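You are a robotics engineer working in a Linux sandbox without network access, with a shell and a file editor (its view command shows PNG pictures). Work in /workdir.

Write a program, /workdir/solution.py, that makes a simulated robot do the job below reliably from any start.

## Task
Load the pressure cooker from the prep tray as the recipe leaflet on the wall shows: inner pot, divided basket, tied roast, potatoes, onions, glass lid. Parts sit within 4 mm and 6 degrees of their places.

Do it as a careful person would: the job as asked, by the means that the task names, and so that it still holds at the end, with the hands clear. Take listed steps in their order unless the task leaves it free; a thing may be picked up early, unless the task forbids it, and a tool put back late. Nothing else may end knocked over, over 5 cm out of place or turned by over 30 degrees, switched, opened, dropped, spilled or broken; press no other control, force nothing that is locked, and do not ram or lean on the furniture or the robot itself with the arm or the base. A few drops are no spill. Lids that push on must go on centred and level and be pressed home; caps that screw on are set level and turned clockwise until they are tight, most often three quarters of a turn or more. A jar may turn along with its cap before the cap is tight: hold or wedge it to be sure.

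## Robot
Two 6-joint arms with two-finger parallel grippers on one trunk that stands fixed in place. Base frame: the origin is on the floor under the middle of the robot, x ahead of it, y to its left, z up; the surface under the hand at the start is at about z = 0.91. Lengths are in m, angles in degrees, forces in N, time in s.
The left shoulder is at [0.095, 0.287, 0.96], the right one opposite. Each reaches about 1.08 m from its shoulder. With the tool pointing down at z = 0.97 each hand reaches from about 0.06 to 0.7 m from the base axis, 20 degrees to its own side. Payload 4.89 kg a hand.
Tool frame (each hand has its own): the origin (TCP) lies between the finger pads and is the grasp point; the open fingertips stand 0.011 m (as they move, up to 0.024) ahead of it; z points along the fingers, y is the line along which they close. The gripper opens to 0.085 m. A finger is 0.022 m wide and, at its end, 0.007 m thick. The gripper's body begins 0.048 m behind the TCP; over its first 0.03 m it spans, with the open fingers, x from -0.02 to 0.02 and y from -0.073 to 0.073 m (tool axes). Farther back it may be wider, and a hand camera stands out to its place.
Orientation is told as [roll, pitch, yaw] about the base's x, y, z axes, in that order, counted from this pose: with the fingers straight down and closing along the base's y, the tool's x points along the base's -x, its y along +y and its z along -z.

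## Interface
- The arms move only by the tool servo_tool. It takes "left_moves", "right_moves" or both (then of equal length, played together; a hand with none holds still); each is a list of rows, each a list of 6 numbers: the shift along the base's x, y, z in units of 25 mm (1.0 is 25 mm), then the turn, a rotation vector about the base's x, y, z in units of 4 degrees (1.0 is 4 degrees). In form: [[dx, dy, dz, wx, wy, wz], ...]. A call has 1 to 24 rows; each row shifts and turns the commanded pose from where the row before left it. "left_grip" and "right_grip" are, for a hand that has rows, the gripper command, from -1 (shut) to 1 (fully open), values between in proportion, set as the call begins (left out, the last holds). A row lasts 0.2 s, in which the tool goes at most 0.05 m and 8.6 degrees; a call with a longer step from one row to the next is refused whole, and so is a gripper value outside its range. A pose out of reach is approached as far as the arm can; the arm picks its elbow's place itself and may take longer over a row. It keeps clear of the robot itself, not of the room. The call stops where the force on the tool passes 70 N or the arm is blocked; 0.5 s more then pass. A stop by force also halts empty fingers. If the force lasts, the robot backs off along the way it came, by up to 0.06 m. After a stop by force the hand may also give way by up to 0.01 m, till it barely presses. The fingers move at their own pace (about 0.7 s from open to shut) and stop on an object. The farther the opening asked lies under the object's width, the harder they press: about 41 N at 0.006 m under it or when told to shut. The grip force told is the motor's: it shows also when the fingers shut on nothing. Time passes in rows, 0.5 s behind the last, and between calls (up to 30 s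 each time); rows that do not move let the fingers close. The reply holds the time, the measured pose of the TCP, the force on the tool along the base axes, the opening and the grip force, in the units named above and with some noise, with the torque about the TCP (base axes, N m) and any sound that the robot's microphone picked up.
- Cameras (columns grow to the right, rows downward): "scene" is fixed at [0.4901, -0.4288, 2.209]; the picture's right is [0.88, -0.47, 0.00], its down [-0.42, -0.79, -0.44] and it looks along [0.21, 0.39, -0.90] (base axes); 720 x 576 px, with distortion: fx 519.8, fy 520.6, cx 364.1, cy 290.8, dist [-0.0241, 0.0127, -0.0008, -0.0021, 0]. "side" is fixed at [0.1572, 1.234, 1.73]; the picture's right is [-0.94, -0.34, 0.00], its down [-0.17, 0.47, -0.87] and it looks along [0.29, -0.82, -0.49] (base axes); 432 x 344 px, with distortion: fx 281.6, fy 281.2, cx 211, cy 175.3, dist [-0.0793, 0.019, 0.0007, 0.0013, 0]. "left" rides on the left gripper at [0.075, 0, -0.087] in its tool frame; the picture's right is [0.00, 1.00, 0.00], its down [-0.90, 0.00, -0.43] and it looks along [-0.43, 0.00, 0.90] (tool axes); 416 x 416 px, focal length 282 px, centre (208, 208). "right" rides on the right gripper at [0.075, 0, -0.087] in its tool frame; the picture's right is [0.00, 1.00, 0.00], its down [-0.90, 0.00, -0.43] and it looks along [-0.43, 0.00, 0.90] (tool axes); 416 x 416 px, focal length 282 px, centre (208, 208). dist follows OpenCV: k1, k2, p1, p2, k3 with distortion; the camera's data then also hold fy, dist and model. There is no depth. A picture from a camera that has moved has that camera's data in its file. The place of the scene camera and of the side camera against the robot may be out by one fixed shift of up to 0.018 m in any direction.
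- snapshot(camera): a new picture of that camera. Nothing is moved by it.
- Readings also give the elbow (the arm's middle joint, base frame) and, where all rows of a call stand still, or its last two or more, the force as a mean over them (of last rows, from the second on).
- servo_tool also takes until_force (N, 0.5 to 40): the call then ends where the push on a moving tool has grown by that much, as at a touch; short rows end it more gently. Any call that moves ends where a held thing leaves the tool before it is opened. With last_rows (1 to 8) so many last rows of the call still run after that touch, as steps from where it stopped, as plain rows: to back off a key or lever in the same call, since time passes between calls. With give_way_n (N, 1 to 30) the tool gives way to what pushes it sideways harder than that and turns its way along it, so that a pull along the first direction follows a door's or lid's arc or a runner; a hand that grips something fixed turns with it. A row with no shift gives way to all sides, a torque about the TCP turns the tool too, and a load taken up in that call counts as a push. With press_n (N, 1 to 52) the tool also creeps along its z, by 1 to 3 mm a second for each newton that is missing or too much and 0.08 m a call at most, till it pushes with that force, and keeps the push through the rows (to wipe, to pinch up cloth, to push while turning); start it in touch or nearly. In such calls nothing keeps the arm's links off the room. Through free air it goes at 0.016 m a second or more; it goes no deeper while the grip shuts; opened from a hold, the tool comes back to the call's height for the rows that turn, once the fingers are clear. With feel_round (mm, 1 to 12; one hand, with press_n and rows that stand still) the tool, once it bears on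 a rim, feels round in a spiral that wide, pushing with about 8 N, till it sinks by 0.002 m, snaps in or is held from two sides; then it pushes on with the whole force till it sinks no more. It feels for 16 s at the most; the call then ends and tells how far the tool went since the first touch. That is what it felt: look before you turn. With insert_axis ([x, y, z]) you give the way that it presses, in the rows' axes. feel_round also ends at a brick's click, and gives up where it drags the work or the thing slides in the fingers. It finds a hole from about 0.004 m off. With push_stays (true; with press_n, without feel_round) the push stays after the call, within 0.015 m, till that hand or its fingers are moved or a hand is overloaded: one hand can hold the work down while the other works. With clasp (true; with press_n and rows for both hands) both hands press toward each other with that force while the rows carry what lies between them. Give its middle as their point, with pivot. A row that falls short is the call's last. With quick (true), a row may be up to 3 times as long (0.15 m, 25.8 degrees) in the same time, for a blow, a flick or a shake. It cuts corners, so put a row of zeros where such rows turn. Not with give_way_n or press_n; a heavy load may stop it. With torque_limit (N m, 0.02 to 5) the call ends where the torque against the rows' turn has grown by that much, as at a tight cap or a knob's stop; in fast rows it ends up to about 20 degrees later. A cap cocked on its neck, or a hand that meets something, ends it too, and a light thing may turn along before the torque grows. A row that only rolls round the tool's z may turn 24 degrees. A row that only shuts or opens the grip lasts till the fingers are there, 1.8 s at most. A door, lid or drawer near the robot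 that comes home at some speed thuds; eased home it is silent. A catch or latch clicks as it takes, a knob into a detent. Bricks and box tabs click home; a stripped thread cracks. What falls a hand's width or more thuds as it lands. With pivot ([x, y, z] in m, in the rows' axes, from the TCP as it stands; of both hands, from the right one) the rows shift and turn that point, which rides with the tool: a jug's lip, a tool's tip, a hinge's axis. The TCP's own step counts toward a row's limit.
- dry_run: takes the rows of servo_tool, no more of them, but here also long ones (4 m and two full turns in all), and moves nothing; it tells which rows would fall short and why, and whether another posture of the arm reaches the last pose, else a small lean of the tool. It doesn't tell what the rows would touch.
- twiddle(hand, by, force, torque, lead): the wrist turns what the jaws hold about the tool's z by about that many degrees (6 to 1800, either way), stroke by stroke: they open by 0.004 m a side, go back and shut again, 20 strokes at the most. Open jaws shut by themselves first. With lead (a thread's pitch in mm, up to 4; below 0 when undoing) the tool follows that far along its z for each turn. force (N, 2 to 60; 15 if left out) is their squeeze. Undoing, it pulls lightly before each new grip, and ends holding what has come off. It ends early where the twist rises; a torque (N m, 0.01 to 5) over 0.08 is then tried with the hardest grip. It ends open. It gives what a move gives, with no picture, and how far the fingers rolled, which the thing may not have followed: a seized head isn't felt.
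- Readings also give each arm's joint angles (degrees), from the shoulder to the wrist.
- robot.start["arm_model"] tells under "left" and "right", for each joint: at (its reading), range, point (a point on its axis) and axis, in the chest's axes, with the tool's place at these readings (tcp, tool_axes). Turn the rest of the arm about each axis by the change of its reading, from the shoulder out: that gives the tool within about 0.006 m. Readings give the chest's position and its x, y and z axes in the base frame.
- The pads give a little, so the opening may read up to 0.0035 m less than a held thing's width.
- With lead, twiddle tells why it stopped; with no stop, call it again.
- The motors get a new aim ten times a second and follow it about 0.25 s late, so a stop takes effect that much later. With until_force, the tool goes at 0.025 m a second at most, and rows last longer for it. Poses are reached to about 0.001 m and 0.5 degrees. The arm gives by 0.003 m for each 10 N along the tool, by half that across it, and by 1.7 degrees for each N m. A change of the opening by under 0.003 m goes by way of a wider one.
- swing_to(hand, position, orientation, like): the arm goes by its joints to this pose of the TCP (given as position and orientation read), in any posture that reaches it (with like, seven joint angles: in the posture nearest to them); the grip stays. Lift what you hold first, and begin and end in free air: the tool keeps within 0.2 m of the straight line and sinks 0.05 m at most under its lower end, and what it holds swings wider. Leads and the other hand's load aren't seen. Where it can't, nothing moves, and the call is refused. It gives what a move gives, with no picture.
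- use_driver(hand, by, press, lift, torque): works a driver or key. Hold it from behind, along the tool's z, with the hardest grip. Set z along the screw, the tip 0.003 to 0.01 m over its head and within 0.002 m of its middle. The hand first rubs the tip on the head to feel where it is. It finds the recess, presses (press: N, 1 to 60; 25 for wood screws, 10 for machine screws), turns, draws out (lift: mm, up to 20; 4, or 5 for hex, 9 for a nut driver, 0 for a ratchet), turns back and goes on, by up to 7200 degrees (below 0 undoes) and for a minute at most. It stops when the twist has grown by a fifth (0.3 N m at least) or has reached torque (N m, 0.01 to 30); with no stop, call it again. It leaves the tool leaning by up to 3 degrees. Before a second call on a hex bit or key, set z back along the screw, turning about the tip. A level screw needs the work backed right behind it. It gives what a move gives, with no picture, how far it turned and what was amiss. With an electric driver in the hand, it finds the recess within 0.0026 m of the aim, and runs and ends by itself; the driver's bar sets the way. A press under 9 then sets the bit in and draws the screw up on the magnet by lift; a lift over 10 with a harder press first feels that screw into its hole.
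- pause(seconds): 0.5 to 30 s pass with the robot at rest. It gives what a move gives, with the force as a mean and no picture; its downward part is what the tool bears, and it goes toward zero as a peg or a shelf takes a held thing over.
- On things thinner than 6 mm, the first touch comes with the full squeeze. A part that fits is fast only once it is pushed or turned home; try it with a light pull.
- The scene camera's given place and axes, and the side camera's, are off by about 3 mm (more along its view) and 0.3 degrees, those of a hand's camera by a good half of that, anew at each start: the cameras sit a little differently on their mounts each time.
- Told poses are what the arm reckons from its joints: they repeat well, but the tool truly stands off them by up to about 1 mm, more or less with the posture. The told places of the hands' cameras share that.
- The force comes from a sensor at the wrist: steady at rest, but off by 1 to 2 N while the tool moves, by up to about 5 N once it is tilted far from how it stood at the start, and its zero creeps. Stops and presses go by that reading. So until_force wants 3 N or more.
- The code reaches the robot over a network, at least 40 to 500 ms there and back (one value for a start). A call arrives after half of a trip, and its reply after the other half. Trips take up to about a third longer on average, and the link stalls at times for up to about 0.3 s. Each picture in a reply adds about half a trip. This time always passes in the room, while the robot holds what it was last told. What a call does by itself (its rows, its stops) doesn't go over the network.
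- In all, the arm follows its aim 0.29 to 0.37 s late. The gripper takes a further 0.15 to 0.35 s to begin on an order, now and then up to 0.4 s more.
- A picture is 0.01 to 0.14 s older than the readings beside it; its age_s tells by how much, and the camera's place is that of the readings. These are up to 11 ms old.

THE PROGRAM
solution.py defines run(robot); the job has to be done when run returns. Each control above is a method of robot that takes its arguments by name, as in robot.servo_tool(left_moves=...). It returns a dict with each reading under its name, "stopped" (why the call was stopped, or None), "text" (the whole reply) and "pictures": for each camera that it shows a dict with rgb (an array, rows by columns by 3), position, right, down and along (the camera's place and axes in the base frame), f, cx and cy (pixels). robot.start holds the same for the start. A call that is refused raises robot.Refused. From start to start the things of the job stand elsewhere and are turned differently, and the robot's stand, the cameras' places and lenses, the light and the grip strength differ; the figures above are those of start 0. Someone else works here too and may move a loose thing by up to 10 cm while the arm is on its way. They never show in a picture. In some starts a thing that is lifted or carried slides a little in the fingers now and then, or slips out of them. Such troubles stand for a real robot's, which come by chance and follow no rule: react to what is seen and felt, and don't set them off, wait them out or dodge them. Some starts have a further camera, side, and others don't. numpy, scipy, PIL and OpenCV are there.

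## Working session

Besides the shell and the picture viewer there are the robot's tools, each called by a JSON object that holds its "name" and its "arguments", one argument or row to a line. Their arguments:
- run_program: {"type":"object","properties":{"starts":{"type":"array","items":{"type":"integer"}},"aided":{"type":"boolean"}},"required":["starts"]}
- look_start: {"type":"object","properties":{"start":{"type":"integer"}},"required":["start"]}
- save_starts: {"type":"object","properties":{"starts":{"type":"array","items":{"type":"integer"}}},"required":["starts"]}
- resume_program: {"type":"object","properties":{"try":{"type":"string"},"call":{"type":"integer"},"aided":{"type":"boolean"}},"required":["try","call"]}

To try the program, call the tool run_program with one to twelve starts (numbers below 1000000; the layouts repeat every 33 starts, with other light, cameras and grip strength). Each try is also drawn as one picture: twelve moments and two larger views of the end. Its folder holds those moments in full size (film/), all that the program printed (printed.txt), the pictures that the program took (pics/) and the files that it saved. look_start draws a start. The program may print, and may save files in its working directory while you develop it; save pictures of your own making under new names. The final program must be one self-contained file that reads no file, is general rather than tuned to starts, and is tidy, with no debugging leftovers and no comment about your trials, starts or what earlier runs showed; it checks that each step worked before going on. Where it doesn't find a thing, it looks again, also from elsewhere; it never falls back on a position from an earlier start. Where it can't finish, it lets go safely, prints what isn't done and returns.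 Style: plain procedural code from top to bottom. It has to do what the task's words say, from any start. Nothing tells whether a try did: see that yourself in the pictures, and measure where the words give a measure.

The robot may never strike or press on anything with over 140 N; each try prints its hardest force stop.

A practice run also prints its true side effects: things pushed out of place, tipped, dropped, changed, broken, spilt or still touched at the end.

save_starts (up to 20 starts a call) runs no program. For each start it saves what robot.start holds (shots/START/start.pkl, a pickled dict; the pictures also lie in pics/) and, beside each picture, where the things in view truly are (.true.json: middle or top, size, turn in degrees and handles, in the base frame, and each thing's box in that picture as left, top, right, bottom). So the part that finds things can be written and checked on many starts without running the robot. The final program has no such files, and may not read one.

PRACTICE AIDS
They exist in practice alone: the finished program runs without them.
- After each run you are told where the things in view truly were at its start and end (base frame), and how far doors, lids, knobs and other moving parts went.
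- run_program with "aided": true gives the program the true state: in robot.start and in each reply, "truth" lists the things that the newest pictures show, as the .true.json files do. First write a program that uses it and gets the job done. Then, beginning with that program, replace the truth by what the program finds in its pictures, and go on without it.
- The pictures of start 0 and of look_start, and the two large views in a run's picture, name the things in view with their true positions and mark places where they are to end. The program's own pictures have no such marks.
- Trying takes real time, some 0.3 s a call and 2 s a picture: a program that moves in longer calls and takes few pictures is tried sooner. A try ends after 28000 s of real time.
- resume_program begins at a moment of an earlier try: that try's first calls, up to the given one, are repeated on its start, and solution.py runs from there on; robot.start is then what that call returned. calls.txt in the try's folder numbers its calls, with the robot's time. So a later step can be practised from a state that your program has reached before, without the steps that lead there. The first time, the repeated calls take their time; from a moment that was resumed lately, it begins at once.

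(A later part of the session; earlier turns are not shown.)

View /workdir/view/m0.png

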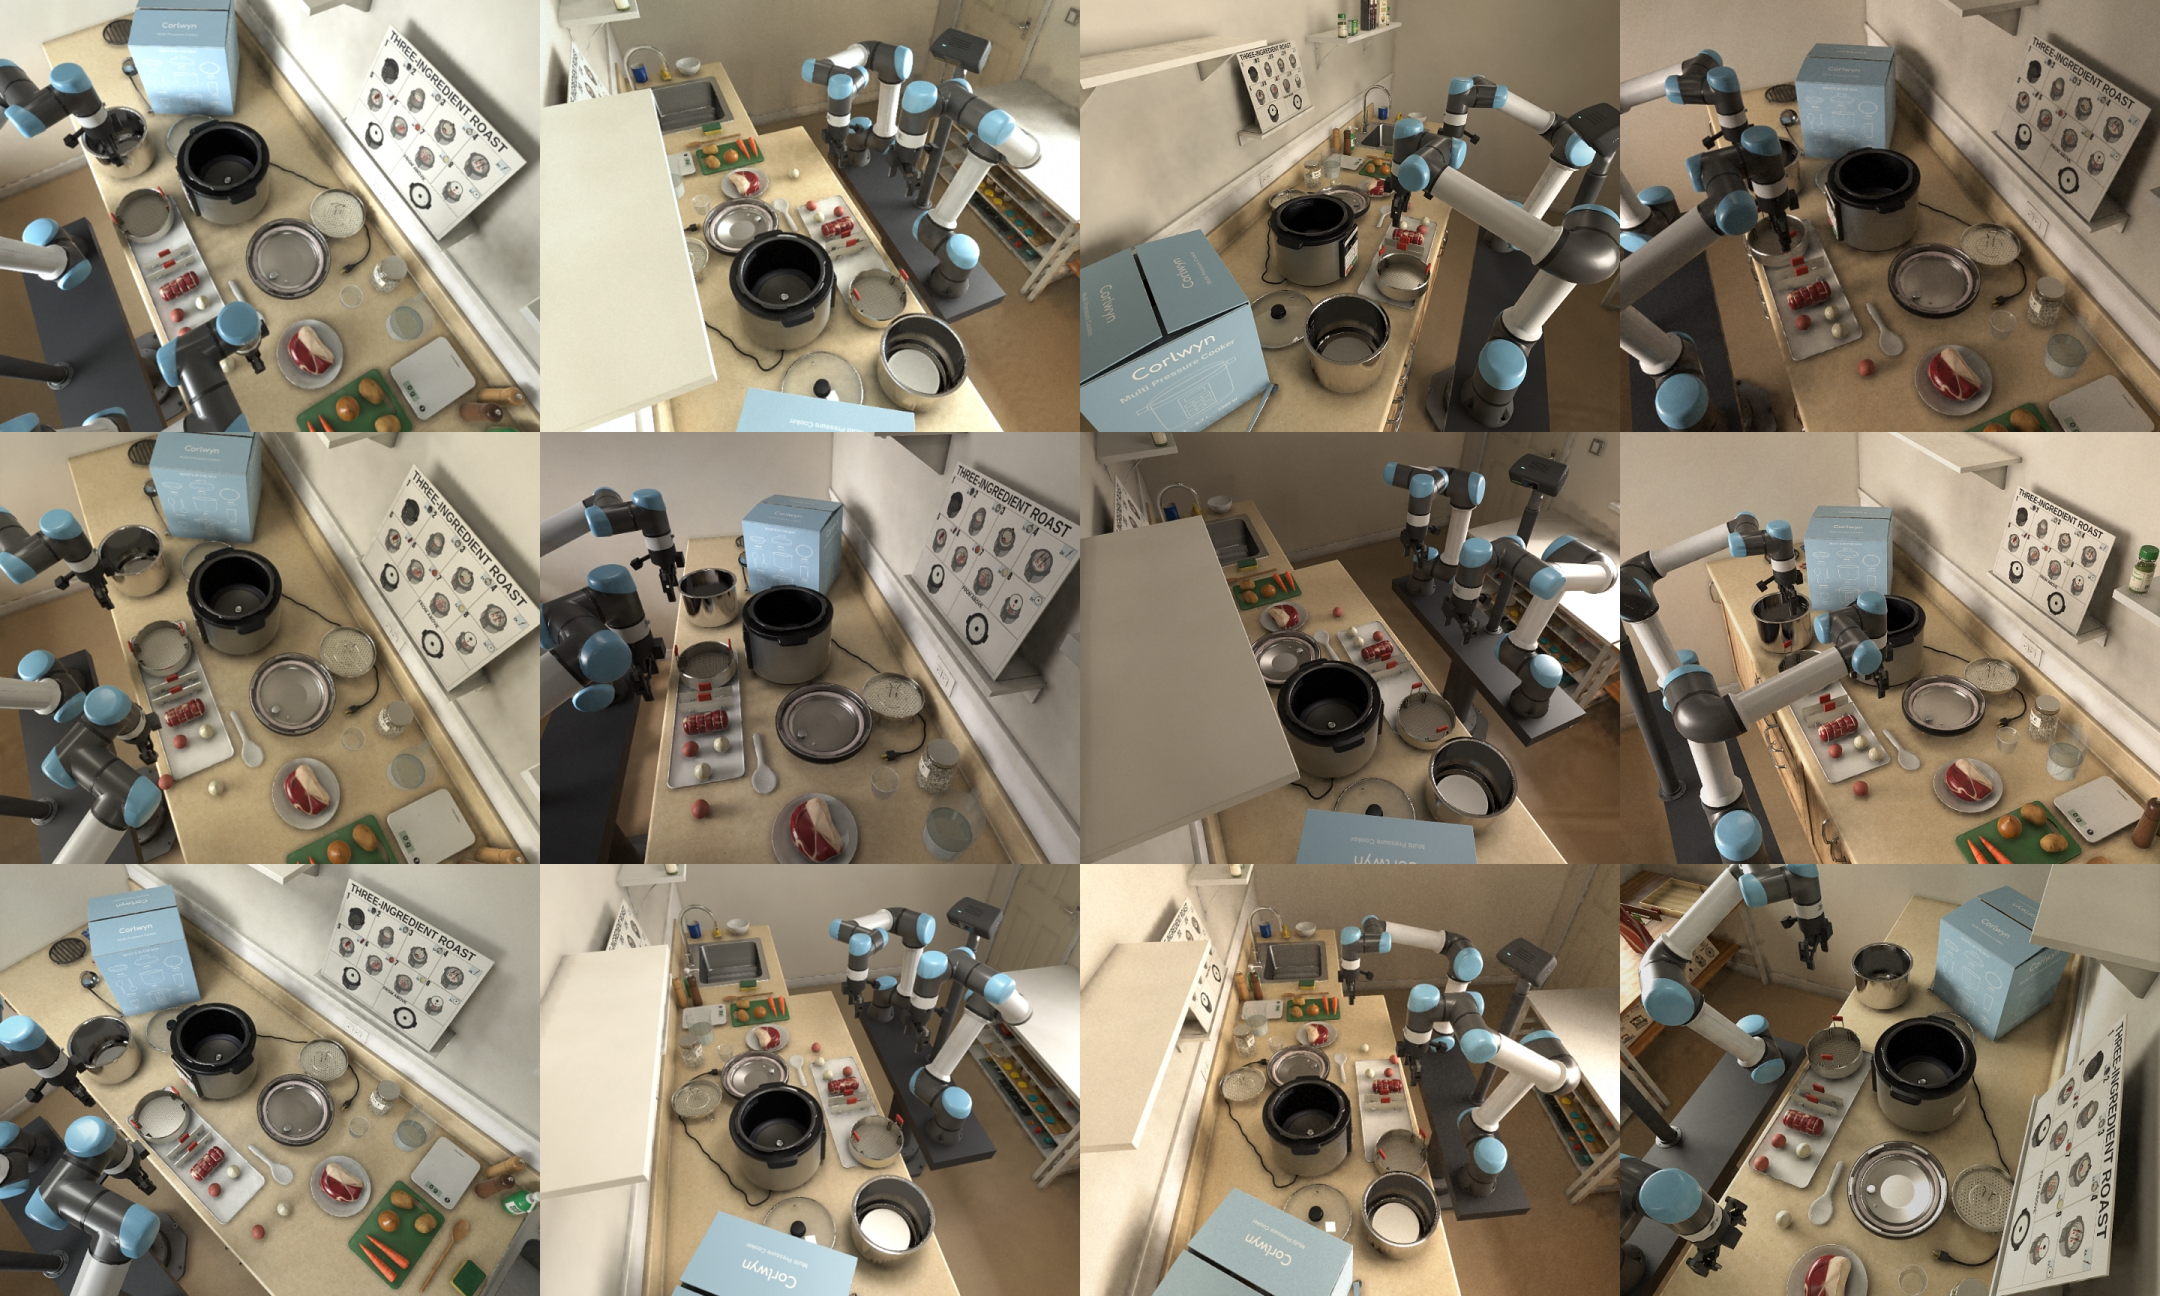

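View /workdir/runs/003_start4/pics/000_scene.png

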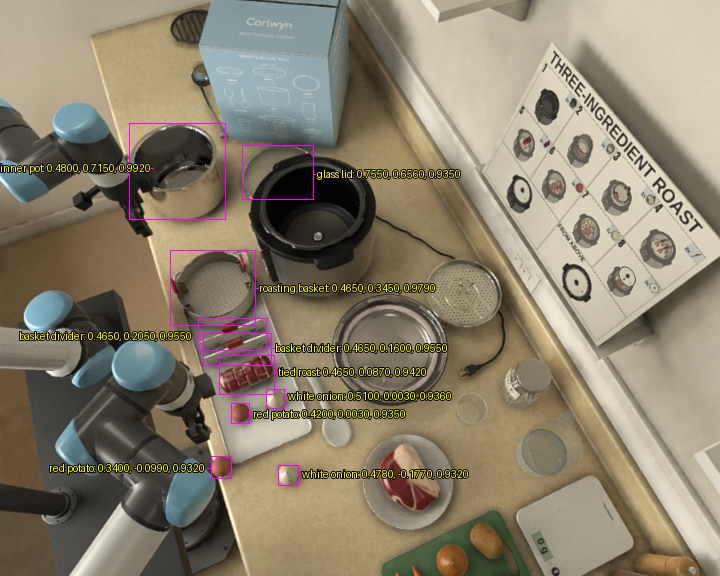

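```bash
cd /workdir; python3 - <<'E'
import pickle, json, numpy as np
for s in range(33):
    t=json.load(open(f'shots/{s}/pics/000_scene.true.json'))['things']
    t+= [x for c in ('left','right','side') for x in json.load(open(f'shots/{s}/pics/000_{c}.true.json'))['things'] if x['name'] not in [y['name'] for y in t]]
    g=lambda n:[x for x in t if x['name']==n]
    lid=np.array(g('glass lid')[0]['centre'])
    o=lid*[1,1,0]
    f=lambda n:' '.join('(%.3f %.3f %d t%d)'%(*(np.array(x['centre'])-o)[:2],x['yaw'],x['tilt']) for x in g(n)[:2])
    print(s,lid[:2],'pot',f('inner pot'),'bas',f('roasting basket'),'div',f('basket divider'),'roast',f('tied roast'))
print(set(x['name'] for s in range(33) for c in ('left','right','side','scene') for x in json.load(open(f'shots/{s}/pics/000_{c}.true.json'))['things']))
E
```

```text
0 [0.704 0.606] pot (-0.278 0.048 -82 t0) bas (-0.310 -0.259 97 t0) div (-0.300 -0.445 -90 t0) (-0.300 -0.490 -90 t0) roast (-0.301 -0.563 2 t0)
1 [0.705 0.656] pot (-0.277 0.057 -81 t0) bas (-0.289 -0.206 93 t2) div (-0.297 -0.432 -89 t0) (-0.296 -0.477 -89 t0) roast (-0.296 -0.550 3 t0)
2 [0.754 0.456] pot (-0.274 0.059 -82 t0) bas (-0.341 -0.314 81 t0) div (-0.301 -0.447 -89 t0) (-0.299 -0.492 -89 t0) roast (-0.298 -0.565 3 t0)
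3 [0.754 0.356] pot (-0.274 0.059 -82 t0) bas (-0.336 -0.271 24 t0) div (-0.304 -0.419 -90 t0) (-0.304 -0.464 -90 t0) roast (-0.304 -0.537 2 t0)
4 [0.755 0.656] pot (-0.275 0.059 -82 t0) bas (-0.290 -0.311 -90 t0) div (-0.290 -0.451 -90 t0) (-0.290 -0.496 -90 t0) roast (-0.290 -0.569 2 t0)
5 [0.755 0.656] pot (-0.275 0.059 -82 t0) bas (-0.290 -0.311 -90 t0) div (-0.290 -0.451 -90 t0) (-0.290 -0.496 -90 t0) roast (-0.290 -0.569 2 t0)
6 [0.854 0.606] pot (-0.265 0.062 -88 t0) bas (-0.300 -0.212 -5 t2) div (-0.298 -0.462 -91 t0) (-0.299 -0.507 -91 t0) roast (-0.300 -0.580 1 t0)
7 [0.754 0.456] pot (-0.276 0.042 -80 t0) bas (-0.290 -0.242 20 t0) div (-0.289 -0.451 -90 t0) (-0.289 -0.496 -90 t0) roast (-0.289 -0.569 2 t0)
8 [0.804 0.406] pot (-0.276 0.045 -83 t0) bas (-0.296 -0.309 -90 t0) div (-0.295 -0.449 -90 t0) (-0.295 -0.494 -90 t0) roast (-0.295 -0.567 2 t0)
9 [0.755 0.756] pot (-0.275 0.059 -82 t0) bas (-0.343 -0.263 102 t0) div (-0.302 -0.444 -89 t0) (-0.301 -0.489 -89 t0) roast (-0.299 -0.562 3 t0)
10 [0.704 0.556] pot (-0.268 0.054 -85 t0) bas (-0.325 -0.196 114 t2) div (-0.304 -0.442 -91 t0) (-0.305 -0.487 -91 t0) roast (-0.330 -0.553 177 t0)
11 [0.704 0.706] pot (-0.301 0.140 1 t0) bas (-0.333 -0.249 14 t0) div (-0.305 -0.430 -91 t0) (-0.306 -0.475 -91 t0) roast (-0.307 -0.548 1 t0)
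12 [0.805 0.706] pot (-0.280 0.037 89 t0) bas (-0.333 -0.283 175 t0) div (-0.290 -0.451 -90 t0) (-0.290 -0.496 -90 t0) roast (-0.290 -0.569 2 t0)
13 [0.755 0.706] pot (-0.275 0.039 173 t0) bas (-0.280 -0.237 94 t2) div (-0.290 -0.451 -90 t0) (-0.290 -0.496 -90 t0) roast (-0.290 -0.569 2 t0)
14 [0.804 0.406] pot (-0.274 0.059 -82 t0) bas (-0.305 -0.250 73 t0) div (-0.289 -0.451 -90 t0) (-0.289 -0.496 -90 t0) roast (-0.289 -0.569 2 t0)
15 [0.755 0.706] pot (-0.278 0.050 -83 t0) bas (-0.290 -0.311 -90 t0) div (-0.290 -0.451 -90 t0) (-0.290 -0.496 -90 t0) roast (-0.290 -0.569 2 t0)
16 [0.754 0.356] pot (-0.277 0.057 -84 t0) bas (-0.304 -0.213 81 t2) div (-0.289 -0.451 -90 t0) (-0.289 -0.496 -90 t0) roast (-0.289 -0.569 2 t0)
17 [0.755 0.656] pot (-0.273 0.042 -7 t0) bas (-0.333 -0.233 -91 t2) div (-0.290 -0.451 -90 t0) (-0.290 -0.496 -90 t0) roast (-0.290 -0.569 2 t0)
18 [0.805 0.506] pot (-0.275 0.059 -82 t0) bas (-0.318 -0.294 64 t0) div (-0.290 -0.451 -90 t0) (-0.290 -0.496 -90 t0) roast (-0.290 -0.569 2 t0)
19 [0.755 0.606] pot (-0.267 0.062 -86 t0) bas (-0.308 -0.241 21 t0) div (-0.290 -0.451 -90 t0) (-0.290 -0.496 -90 t0) roast (-0.290 -0.569 2 t0)
20 [0.754 0.456] pot (-0.274 0.059 -82 t0) bas (-0.297 -0.289 -91 t0) div (-0.301 -0.429 -91 t0) (-0.302 -0.474 -91 t0) roast (-0.304 -0.547 1 t0)
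21 [0.804 0.406] pot (-0.274 0.059 -82 t0) bas (-0.322 -0.188 -91 t2) div (-0.289 -0.451 -90 t0) (-0.289 -0.496 -90 t0) roast (-0.289 -0.569 2 t0)
22 [0.755 0.656] pot (-0.275 0.059 -82 t0) bas (-0.330 -0.214 162 t2) div (-0.305 -0.441 -91 t0) (-0.306 -0.486 -91 t0) roast (-0.308 -0.559 1 t0)
23 [0.854 0.656] pot (-0.295 0.054 180 t0) bas (-0.297 -0.290 -92 t0) div (-0.302 -0.430 -92 t0) (-0.303 -0.475 -92 t0) roast (-0.314 -0.550 171 t0)
24 [0.754 0.356] pot (-0.326 0.103 -175 t0) bas (-0.294 -0.213 -80 t2) div (-0.289 -0.451 -90 t0) (-0.289 -0.496 -90 t0) roast (-0.289 -0.569 2 t0)
25 [0.804 0.406] pot (-0.275 0.055 -82 t0) bas (-0.319 -0.229 -94 t2) div (-0.291 -0.443 -90 t0) (-0.291 -0.488 -90 t0) roast (-0.276 -0.544 -175 t0)
26 [0.755 0.656] pot (-0.312 0.037 5 t0) bas (-0.302 -0.305 -89 t0) div (-0.298 -0.445 -89 t0) (-0.297 -0.490 -89 t0) roast (-0.319 -0.564 170 t0)
27 [0.755 0.756] pot (-0.275 0.059 -82 t0) bas (-0.290 -0.311 -90 t0) div (-0.290 -0.451 -90 t0) (-0.290 -0.496 -90 t0) roast (-0.290 -0.569 2 t0)
28 [0.704 0.706] pot (-0.275 0.040 2 t0) bas (-0.295 -0.296 -91 t0) div (-0.298 -0.436 -91 t0) (-0.299 -0.481 -91 t0) roast (-0.301 -0.554 1 t0)
29 [0.704 0.656] pot (-0.274 0.059 -82 t0) bas (-0.307 -0.302 -97 t0) div (-0.297 -0.443 -90 t0) (-0.297 -0.488 -90 t0) roast (-0.331 -0.545 -8 t0)
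30 [0.855 0.556] pot (-0.308 0.081 -87 t0) bas (-0.303 -0.302 -91 t0) div (-0.305 -0.442 -91 t0) (-0.306 -0.487 -91 t0) roast (-0.307 -0.560 1 t0)
31 [0.755 0.606] pot (-0.275 0.059 -82 t0) bas (-0.296 -0.249 -167 t0) div (-0.290 -0.451 -90 t0) (-0.290 -0.496 -90 t0) roast (-0.290 -0.569 2 t0)
32 [0.705 0.656] pot (-0.275 0.039 -85 t0) bas (-0.293 -0.216 83 t2) div (-0.290 -0.451 -90 t0) (-0.290 -0.496 -90 t0) roast (-0.290 -0.569 2 t0)
{'red potato', 'slow key', 'side plate', 'white onion', 'sear key', 'beef roast', 'warm key', 'onion', 'minus key', 'prep tray', 'basket divider', 'rice paddle', 'plus key', 'roasting basket', 'inner pot', 'glass lid', 'rice key', 'tied roast', 'meat key', 'steam key'}
```

```bash
cd /workdir; cat > dev/cam.py <<'E'
import numpy as np, cv2, json
def load(path):
    c=json.load(open(path.replace('.png','.json')))
    for k in ('position','right','down','along'): c[k]=np.array(c[k],float)
    c['rgb']=cv2.imread(path)[:,:,::-1].copy()
    return c
def K(c): return np.array([[c['f'],0,c['cx']],[0,c.get('fy',c['f']),c['cy']],[0,0,1.]])
def Rm(c): return np.array([c['right'],c['down'],c['along']])
def proj(c,P):
    P=np.asarray(P,float); q=(P-c['position'])@Rm(c).T
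    x=q[...,0]/q[...,2]; y=q[...,1]/q[...,2]
    if 'dist' in c:
        k1,k2,p1,p2,k3=c['dist']; r2=x*x+y*y; g=1+k1*r2+k2*r2*r2+k3*r2**3
        x,y=x*g+2*p1*x*y+p2*(r2+2*x*x), y*g+p1*(r2+2*y*y)+2*p2*x*y
    return np.stack([c['f']*x+c['cx'],c.get('fy',c['f'])*y+c['cy']],-1)
def ray(c,uv):
    uv=np.array(uv,float).reshape(-1,1,2)
    n=cv2.undistortPoints(uv,K(c),np.array(c.get('dist',[0]*5),float)).reshape(-1,2)
    d=np.c_[n,np.ones(len(n))]@Rm(c)
    return d/np.linalg.norm(d,axis=1,keepdims=True)
def onz(c,uv,z):
    d=ray(c,uv); return c['position']+d*((z-c['position'][2])/d[:,2])[:,None]
def tri(obs):
    A=np.zeros((3,3));b=np.zeros(3)
    for c,uv in obs:
        d=ray(c,uv)[0]; M=np.eye(3)-np.outer(d,d); A+=M; b+=M@c['position']
    return np.linalg.solve(A,b)
E
python3 - <<'E'
import sys; sys.path.insert(0,'dev')
from cam import *
a=load('shots/0/pics/000_scene.png'); b=load('shots/0/pics/000_side.png')
print(tri([(a,(521,32)),(b,(102,43))]), tri([(a,(703,216)),(b,(154,37))]), tri([(a,(585,320)),(b,(165,96))]),tri([(a,(461,163)),(b,(122,111))]))
print('cooker',onz(a,[(303,209)],1.12),onz(b,[(168,180)],1.12))
E
```

```text
[1.07722243 0.11622492 1.6378316 ] [ 1.057922   -0.30229002  1.64551833] [ 1.019426   -0.29637604  1.31391462] [1.02056171 0.12110671 1.33179766]
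cooker [[0.71610087 0.31932037 1.12      ]] [[0.6781033 0.3249159 1.12     ]]
```

```bash
cd /workdir; cat > dev/base.py <<'E'
import numpy as np, cv2, pickle, json
from scipy.spatial.transform import Rotation as Rot

class S: pass
st=S()
def rpy(r,p,y): return Rot.from_euler('xyz',[r,p,y],degrees=True)
def init(robot):
    st.robot=robot; st.r=robot.start; st.n=0
def pose(h): return np.array(st.r[h+'_position'],float), rpy(*st.r[h+'_orientation'])
def show(h,tag=''):
    r=st.r
    print(tag,h,'t',r['time_s'],'p',r[h+'_position'],'o',r[h+'_orientation'],'F',r[h+'_force'],'T',r[h+'_torque'],'w',r[h+'_gripper_width'],'gf',r[h+'_grip_force'],'j',r[h+'_joint angles'],'stop',r['stopped'], 'pics',list(r.get('pictures',{})))
def move(h,p=None,R=None,v=0.04,w=7.0,grip=None,**kw):
    p0,R0=pose(h)
    p=p0 if p is None else np.array(p,float); R=R0 if R is None else R
    d=p-p0; rv=np.degrees((R*R0.inv()).as_rotvec())
    n=max(1,int(np.ceil(max(np.linalg.norm(d)/v,np.linalg.norm(rv)/w))))
    row=list(d/n/0.025)+list(rv/n/4)
    while n>0:
        k=min(n,24); n-=k
        a={h+'_moves':[row]*k}
        if grip is not None: a[h+'_grip']=grip
        st.r=st.robot.servo_tool(**a,**kw)
        if st.r['stopped']: print('STOP',st.r['stopped']); break
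    return st.r
def snap(c,tag=None):
    r=st.robot.snapshot(camera=c)
    return r['pictures'][c]
def look_from(h,campos,R):
    off=R.apply([-0.075,0,0.087])
    move(h,np.array(campos)-off,R)
E
cat > dev/e1.py <<'E'
def run(robot):
    init(robot)
    print([a for a in dir(robot) if not a.startswith('_')])
    move('right',[0.55,-0.15,1.45],rpy(0,-50,0)); show('right'); print(st.r['text']); print(st.r.keys())
    look_from('right',[0.62,-0.09,1.53],rpy(0,-50,0)); show('right'); snap('right')
    for y,z in ((0.02,1.57),(-0.09,1.57),(-0.2,1.57),(-0.2,1.48),(-0.09,1.48),(0.02,1.48)):
        look_from('right',[0.83,y,z],rpy(0,-45,0)); show('right'); snap('right')
    move('right',[0.5,-0.28,1.3],rpy(0,0,0))
    for c in ((0.30,0.347,1.25),(0.32,0.14,1.2),(0.6,0.32,1.42),(0.58,0.6,1.3),(0.32,0.654,1.38)):
        if c[0]>0.5: move('left',[pose('left')[0][0],pose('left')[0][1],1.3])
        look_from('left',c,rpy(0,0,0)); show('left'); snap('left')
    move('left',[0.4,0.4,1.3])
E
cat dev/base.py dev/e1.py > solution.py
```

```text
(no output)
```

{"name": "run_program", "arguments": {
  "starts": [0],
  "aided": true
}}

```text
start 0: the program ran to its end; ended at 46 s after 29 calls; force stops 0; side effects: none; picture: runs/004_start0/film.png
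truly, at the start (base frame, m): inner pot middle [0.426, 0.654, 0.992], turned -82.0 degrees; roasting basket middle [0.394, 0.347, 0.979], turned 97.0 degrees; basket divider middle [0.404, 0.161, 0.955], turned -90.0 degrees; basket divider middle [0.404, 0.116, 0.955], turned -90.0 degrees; tied roast middle [0.403, 0.043, 0.942], turned 2.0 degrees; red potato middle [0.358, -0.041, 0.935], turned -90.0 degrees; white onion middle [0.448, -0.042, 0.936], turned -90.0 degrees; red potato middle [0.358, -0.109, 0.935], turned -40.0 degrees; white onion middle [0.434, -0.257, 0.932], turned -104.0 degrees; glass lid middle [0.704, 0.606, 0.935], turned -90.0 degrees; minus key middle [0.56, 0.359, 1.068], slid to -0.0 (shut 0.0, open 0.002); plus key middle [0.557, 0.272, 1.068], slid to -0.0 (shut 0.0, open 0.002); rice key middle [0.56, 0.351, 1.022], slid to -0.0 (shut 0.0, open 0.002); meat key middle [0.558, 0.316, 1.022], slid to -0.0 (shut 0.0, open 0.002); steam key middle [0.557, 0.28, 1.022], slid to -0.0 (shut 0.0, open 0.002); sear key middle [0.56, 0.351, 0.993], slid to -0.0 (shut 0.0, open 0.002)
truly, at the end (base frame, m): inner pot middle [0.426, 0.654, 0.992], turned -82.0 degrees; roasting basket middle [0.394, 0.347, 0.979], turned 97.0 degrees; basket divider middle [0.404, 0.161, 0.955], turned -90.0 degrees; basket divider middle [0.404, 0.116, 0.955], turned -90.0 degrees; tied roast middle [0.403, 0.043, 0.942], turned 2.0 degrees; red potato middle [0.358, -0.041, 0.935], turned -90.0 degrees; white onion middle [0.448, -0.042, 0.936], turned -90.0 degrees; red potato middle [0.358, -0.109, 0.935], turned -40.0 degrees; white onion middle [0.434, -0.257, 0.932], turned -104.0 degrees; glass lid middle [0.704, 0.606, 0.935], turned -90.0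 degrees; rice key middle [0.56, 0.351, 1.022], slid to -0.0 (shut 0.0, open 0.002); sear key middle [0.56, 0.351, 0.993], slid to -0.0 (shut 0.0, open 0.002); cancel key middle [0.559, 0.341, 0.961], slid to -0.0 (shut 0.0, open 0.002); beef roast middle [0.679, -0.344, 0.94]; rice paddle middle [0.568, -0.112, 0.915], turned -87.0 degrees; side plate middle [0.68, -0.35, 0.92], turned -90.0 degrees
truly, parts that move: minus key slides from 0 (shut) to 2 (open) mm: -0 at the start, -0 to -0 on the way, -0 at the end; plus key slides from 0 (shut) to 2 (open) mm: -0 at the start, -0 to -0 on the way, -0 at the end; rice key slides from 0 (shut) to 2 (open) mm: -0 at the start, -0 to -0 on the way, -0 at the end; meat key slides from 0 (shut) to 2 (open) mm: -0 at the start, -0 to -0 on the way, -0 at the end; steam key slides from 0 (shut) to 2 (open) mm: -0 at the start, -0 to -0 on the way, -0 at the end; sear key slides from 0 (shut) to 2 (open) mm: -0 at the start, -0 to -0 on the way, -0 at the end; warm key slides from 0 (shut) to 2 (open) mm: -0 at the start, -0 to -0 on the way, -0 at the end; slow key slides from 0 (shut) to 2 (open) mm: -0 at the start, -0 to -0 on the way, -0 at the end
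e', 'left_gripper_width', 'left_grip_force', 'left_joint angles', 'left_elbow', 'right_position', 'right_orientation', 'right_force', 'right_torque', 'right_gripper_width', 'right_grip_force', 'right_joint angles', 'right_elbow', "right joints allow a turn about the tool's z of", 'chest position', 'chest axes', 'truth', 'pictures'])
 right t 4.8 p [0.7261, -0.0923, 1.5272] o [-0.3, -50.3, 0.5] F [-0.7, -0.5, 0.2] T [0.11, -0.11, 0.16] w 0.0851 gf 0.1 j [20.9, 37.1, 0.0, 1.1, 86.5, 105.9, 13.4] stop None pics []
 right t 7.0 p [0.7286, -0.0918, 1.5262] o [-0.2, -50.4, 0.4] F [-1.3, -1.0, -0.4] T [0.17, -0.21, 0.18] w 0.0851 gf 0.0 j [20.9, 37.2, 0.0, 1.2, 87.0, 105.8, 13.4] stop None pics []
 right t 9.0 p [0.7306, -0.092, 1.5258] o [-0.1, -50.6, 0.4] F [-0.4, -0.5, -0.3] T [0.1, -0.13, 0.14] w 0.0851 gf 0.1 j [20.8, 37.4, 0.0, 1.2, 87.3, 105.7, 13.3] stop None pics []
 right t 11.1 p [0.7337, -0.095, 1.5256] o [-0.1, -50.7, 0.4] F [-1.4, -0.3, 0.2] T [0.09, -0.17, 0.11] w 0.0851 gf 0.1 j [20.4, 37.5, 0.0, 1.2, 87.5, 105.4, 13.0] stop None pics []
 right t 13.2 p [0.7423, -0.0998, 1.5216] o [-0.1, -50.6, 0.4] F [-0.4, -0.3, 0.3] T [0.08, -0.08, 0.13] w 0.0851 gf 0.1 j [19.7, 37.9, 0.0, 1.1, 88.1, 104.9, 12.5] stop None pics []
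 right t 15.3 p [0.7463, -0.1003, 1.5196] o [-0.1, -50.8, 0.4] F [-1.2, -0.1, -0.2] T [0.1, -0.19, 0.1] w 0.0851 gf 0.1 j [19.5, 38.2, 0.0, 1.2, 88.5, 104.7, 12.3] stop None pics []
 right t 17.4 p [0.7486, -0.0988, 1.5183] o [0.6, -51.0, -0.1] F [-0.2, 0.4, 0.3] T [0.06, -0.05, 0.04] w 0.0851 gf 0.0 j [19.5, 36.8, 0.0, 4.5, 90.7, 104.5, 12.6] stop None pics []
 left t 23.2 p [0.3752, 0.3471, 1.1628] o [0.0, 0.1, 0.0] F [0.3, 0.0, -0.6] T [0.0, 0.04, 0.01] w 0.0851 gf 0.1 j [-11.4, -26.8, 0.0, 107.2, 80.3, 90.0, -11.4] stop None pics []
 left t 26.3 p [0.3946, 0.14, 1.1134] o [0.2, 0.1, 0.0] F [1.1, -0.8, 0.5] T [0.11, 0.16, 0.0] w 0.0851 gf 0.0 j [22.1, -10.2, 0.0, 103.5, 93.1, 90.2, 22.1] stop None pics []
 left t 32.9 p [0.675, 0.3194, 1.3334] o [0.0, 0.0, 0.0] F [1.0, 0.2, -0.9] T [-0.06, 0.14, 0.02] w 0.0851 gf 0.1 j [-3.1, 27.9, 0.0, 24.4, 52.2, 90.0, -3.2] stop None pics []
 left t 38.6 p [0.6548, 0.6006, 1.2135] o [-0.2, -0.1, 0.0] F [0.2, 0.6, 0.0] T [-0.11, 0.02, 0.02] w 0.0851 gf 0.2 j [-29.4, 17.2, 0.0, 59.6, 76.8, 89.8, -29.5] stop None pics []
 left t 42.1 p [0.3956, 0.6537, 1.2925] o [0.3, 0.0, -0.1] F [1.7, -0.2, -1.0] T [0.02, 0.25, 0.0] w 0.0851 gf 0.0 j [-53.9, -10.0, 0.0, 76.6, 66.8, 90.1, -54.0] stop None pics []
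```

```bash
cd /workdir; ls runs/004_start0 runs/004_start0/pics; head -c 2500 runs/004_start0/printed.txt; cat runs/004_start0/calls.txt | head -20; cat > dev/mont.py <<'E'
import sys, cv2, numpy as np
# mont.py out scale cols files...   (suffix :r rotates by 180)
out,sc,cols=sys.argv[1],float(sys.argv[2]),int(sys.argv[3])
ims=[]
for f in sys.argv[4:]:
    r=f.endswith(':r'); f=f[:-2] if r else f
    im=cv2.imread(f)
    if r: im=im[::-1,::-1]
    im=cv2.resize(im,None,fx=sc,fy=sc,interpolation=cv2.INTER_CUBIC if sc>1 else cv2.INTER_AREA)
    cv2.putText(im,'/'.join(f.split('/')[-3:]).replace('pics/','')[-34:],(3,14),0,0.5,(0,255,255),1)
    ims.append(im)
H=max(i.shape[0] for i in ims); W=max(i.shape[1] for i in ims)
ims=[np.pad(i,((0,H-i.shape[0]),(0,W-i.shape[1]),(0,0))) for i in ims]
while len(ims)%cols: ims.append(ims[0]*0)
cv2.imwrite(out,np.vstack([np.hstack(ims[i:i+cols]) for i in range(0,len(ims),cols)]))
E
```

```text
runs/004_start0:
calls.txt
film
film.png
pics
printed.txt
solution.py

runs/004_start0/pics:
000_left.json
000_left.png
000_right.json
000_right.png
000_scene.json
000_scene.png
000_side.json
000_side.png
003_right.json
003_right.png
006_right.json
006_right.png
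008_right.json
008_right.png
011_right.json
011_right.png
013_right.json
013_right.png
015_right.json
015_right.png
018_right.json
018_right.png
022_left.json
022_left.png
024_left.json
024_left.png
028_left.json
028_left.png
032_left.json
032_left.png
035_left.json
035_left.png
['Refused', 'start']
 right t 2.5 p [0.5508, -0.1498, 1.4506] o [0.1, -49.8, -0.4] F [-0.7, -0.6, 0.0] T [0.13, -0.15, 0.15] w 0.0851 gf 0.1 j [22.4, -5.9, 0.0, 73.4, 115.0, 107.1, 15.1] stop None pics []
time_s: 2.5
left_position: [0.4159, 0.3753, 1.2914]
left_orientation: [0.0, 0.0, 0.0]
left_force: [0.6, -0.3, -0.5]
left_torque: [0.03, 0.05, 0.01]
left_gripper_width: 0.0851
left_grip_force: 0.1
left_joint angles: [-14.8, -16.7, 0.0, 81.5, 64.8, 90.0, -14.8]
left_elbow: [-0.056, 0.382, 1.367]
right_position: [0.5508, -0.1498, 1.4506]
right_orientation: [0.1, -49.8, -0.4]
right_force: [-0.7, -0.6, 0.0]
right_torque: [0.13, -0.15, 0.15]
right_gripper_width: 0.0851
right_grip_force: 0.1
right_joint angles: [22.4, -5.9, 0.0, 73.4, 115.0, 107.1, 15.1]
right_elbow: [0.0171, -0.4299, 1.383]
right joints allow a turn about the tool's z of: [160.0, -190.0]
chest position: [0.0, 0.0001, 0.9601]
chest axes: [[1.0, 0.0, -0.0002], [0.0, 1.0, 0.0], [0.0002, 0.0, 1.0]]
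dict_keys(['stopped', 'text', 'time_s', 'left_position', 'left_orientation', 'left_force', 'left_torque', 'left_gripper_width', 'left_grip_force', 'left_joint angles', 'left_elbow', 'right_position', 'right_orientation', 'right_force', 'right_torque', 'right_gripper_width', 'right_grip_force', 'right_joint angles', 'right_elbow', "right joints allow a turn about the tool's z of", 'chest position', 'chest axes', 'truth', 'pictures'])
 right t 4.8 p [0.7261, -0.0923, 1.5272] o [-0.3, -50.3, 0.5] F [-0.7, -0.5, 0.2] T [0.11, -0.11, 0.16] w 0.0851 gf 0.1 j [20.9, 37.1, 0.0, 1.1, 86.5, 105.9, 13.4] stop None pics []
 right t 7.0 p [0.7286, -0.0918, 1.5262] o [-0.2, -50.4, 0.4] F [-1.3, -1.0, -0.4] T [0.17, -0.21, 0.18] w 0.0851 gf 0.0 j [20.9, 37.2, 0.0, 1.2, 87.0, 105.8, 13.4] stop None pics []
 right t 9.0 p [0.7306, -0.092, 1.5258] o [-0.1, -50.6, 0.4] F [-0.4, -0.5, -0.3] T [0.1, -0.13, 0.14] w 0.0851 gf 0.1 j [20.8, 37.4, 0.0, 1.2, 87.3, 105.7, 13.3] stop None pics []
 right t 11.1 p [0.7337, -0.095, 1.5256] o [-0.1, -50.7, 0.4] F [-1.4, -0.3, 0.2] T [0.09, -0.17, 0.11] w 0.0851 gf 0.1 j [20.4, 37.5, 0.0, 1.2, 87.5, 105.4, 13.0] stop None pics []
 right t 13.2 p [0.7423, -0.0998, 1.5216] o [-0.1, -50.6, 0.4] F [-0.4, -0.3, 0.3] T [0.08, -0.08, 0.13] w 0.0851 gf 0.1 j [19.7, 37.9, 0.0, 1.1, 88.1, 104.9, 12.5] stop None pics []
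 right t 15.3 p [0.7463, -0.1003, 1.5196] o [-0.1, -50.8, 0.4] F [-1.2, -0.1, -0.2] T [0.1, -0.19, 0.1] w 0.0851 gf 0.1 j [19.5, 38.2, 0.0, 1.2, 88.5, 104.7, 12.3] stop None pics []1 2.5 s servo_tool
2 4.8 s servo_tool
3 5.4 s snapshot
4 7.0 s servo_tool
5 7.5 s snapshot
6 9.0 s servo_tool
7 9.6 s snapshot
8 11.1 s servo_tool
9 11.6 s snapshot
10 13.2 s servo_tool
11 13.7 s snapshot
12 15.3 s servo_tool
13 15.9 s snapshot
14 17.4 s servo_tool
15 17.9 s snapshot
16 21.2 s servo_tool
17 23.2 s servo_tool
18 23.8 s snapshot
19 26.3 s servo_tool
20 26.8 s snapshot
```

```bash
cd /workdir; P=runs/004_start0/pics; python3 dev/mont.py view/a.png 3.5 1 $P/003_right.png:r;  python3 dev/mont.py view/b.png 2 3 $P/022_left.png $P/024_left.png $P/028_left.png $P/032_left.png $P/035_left.png
```

```text
(no output)
```

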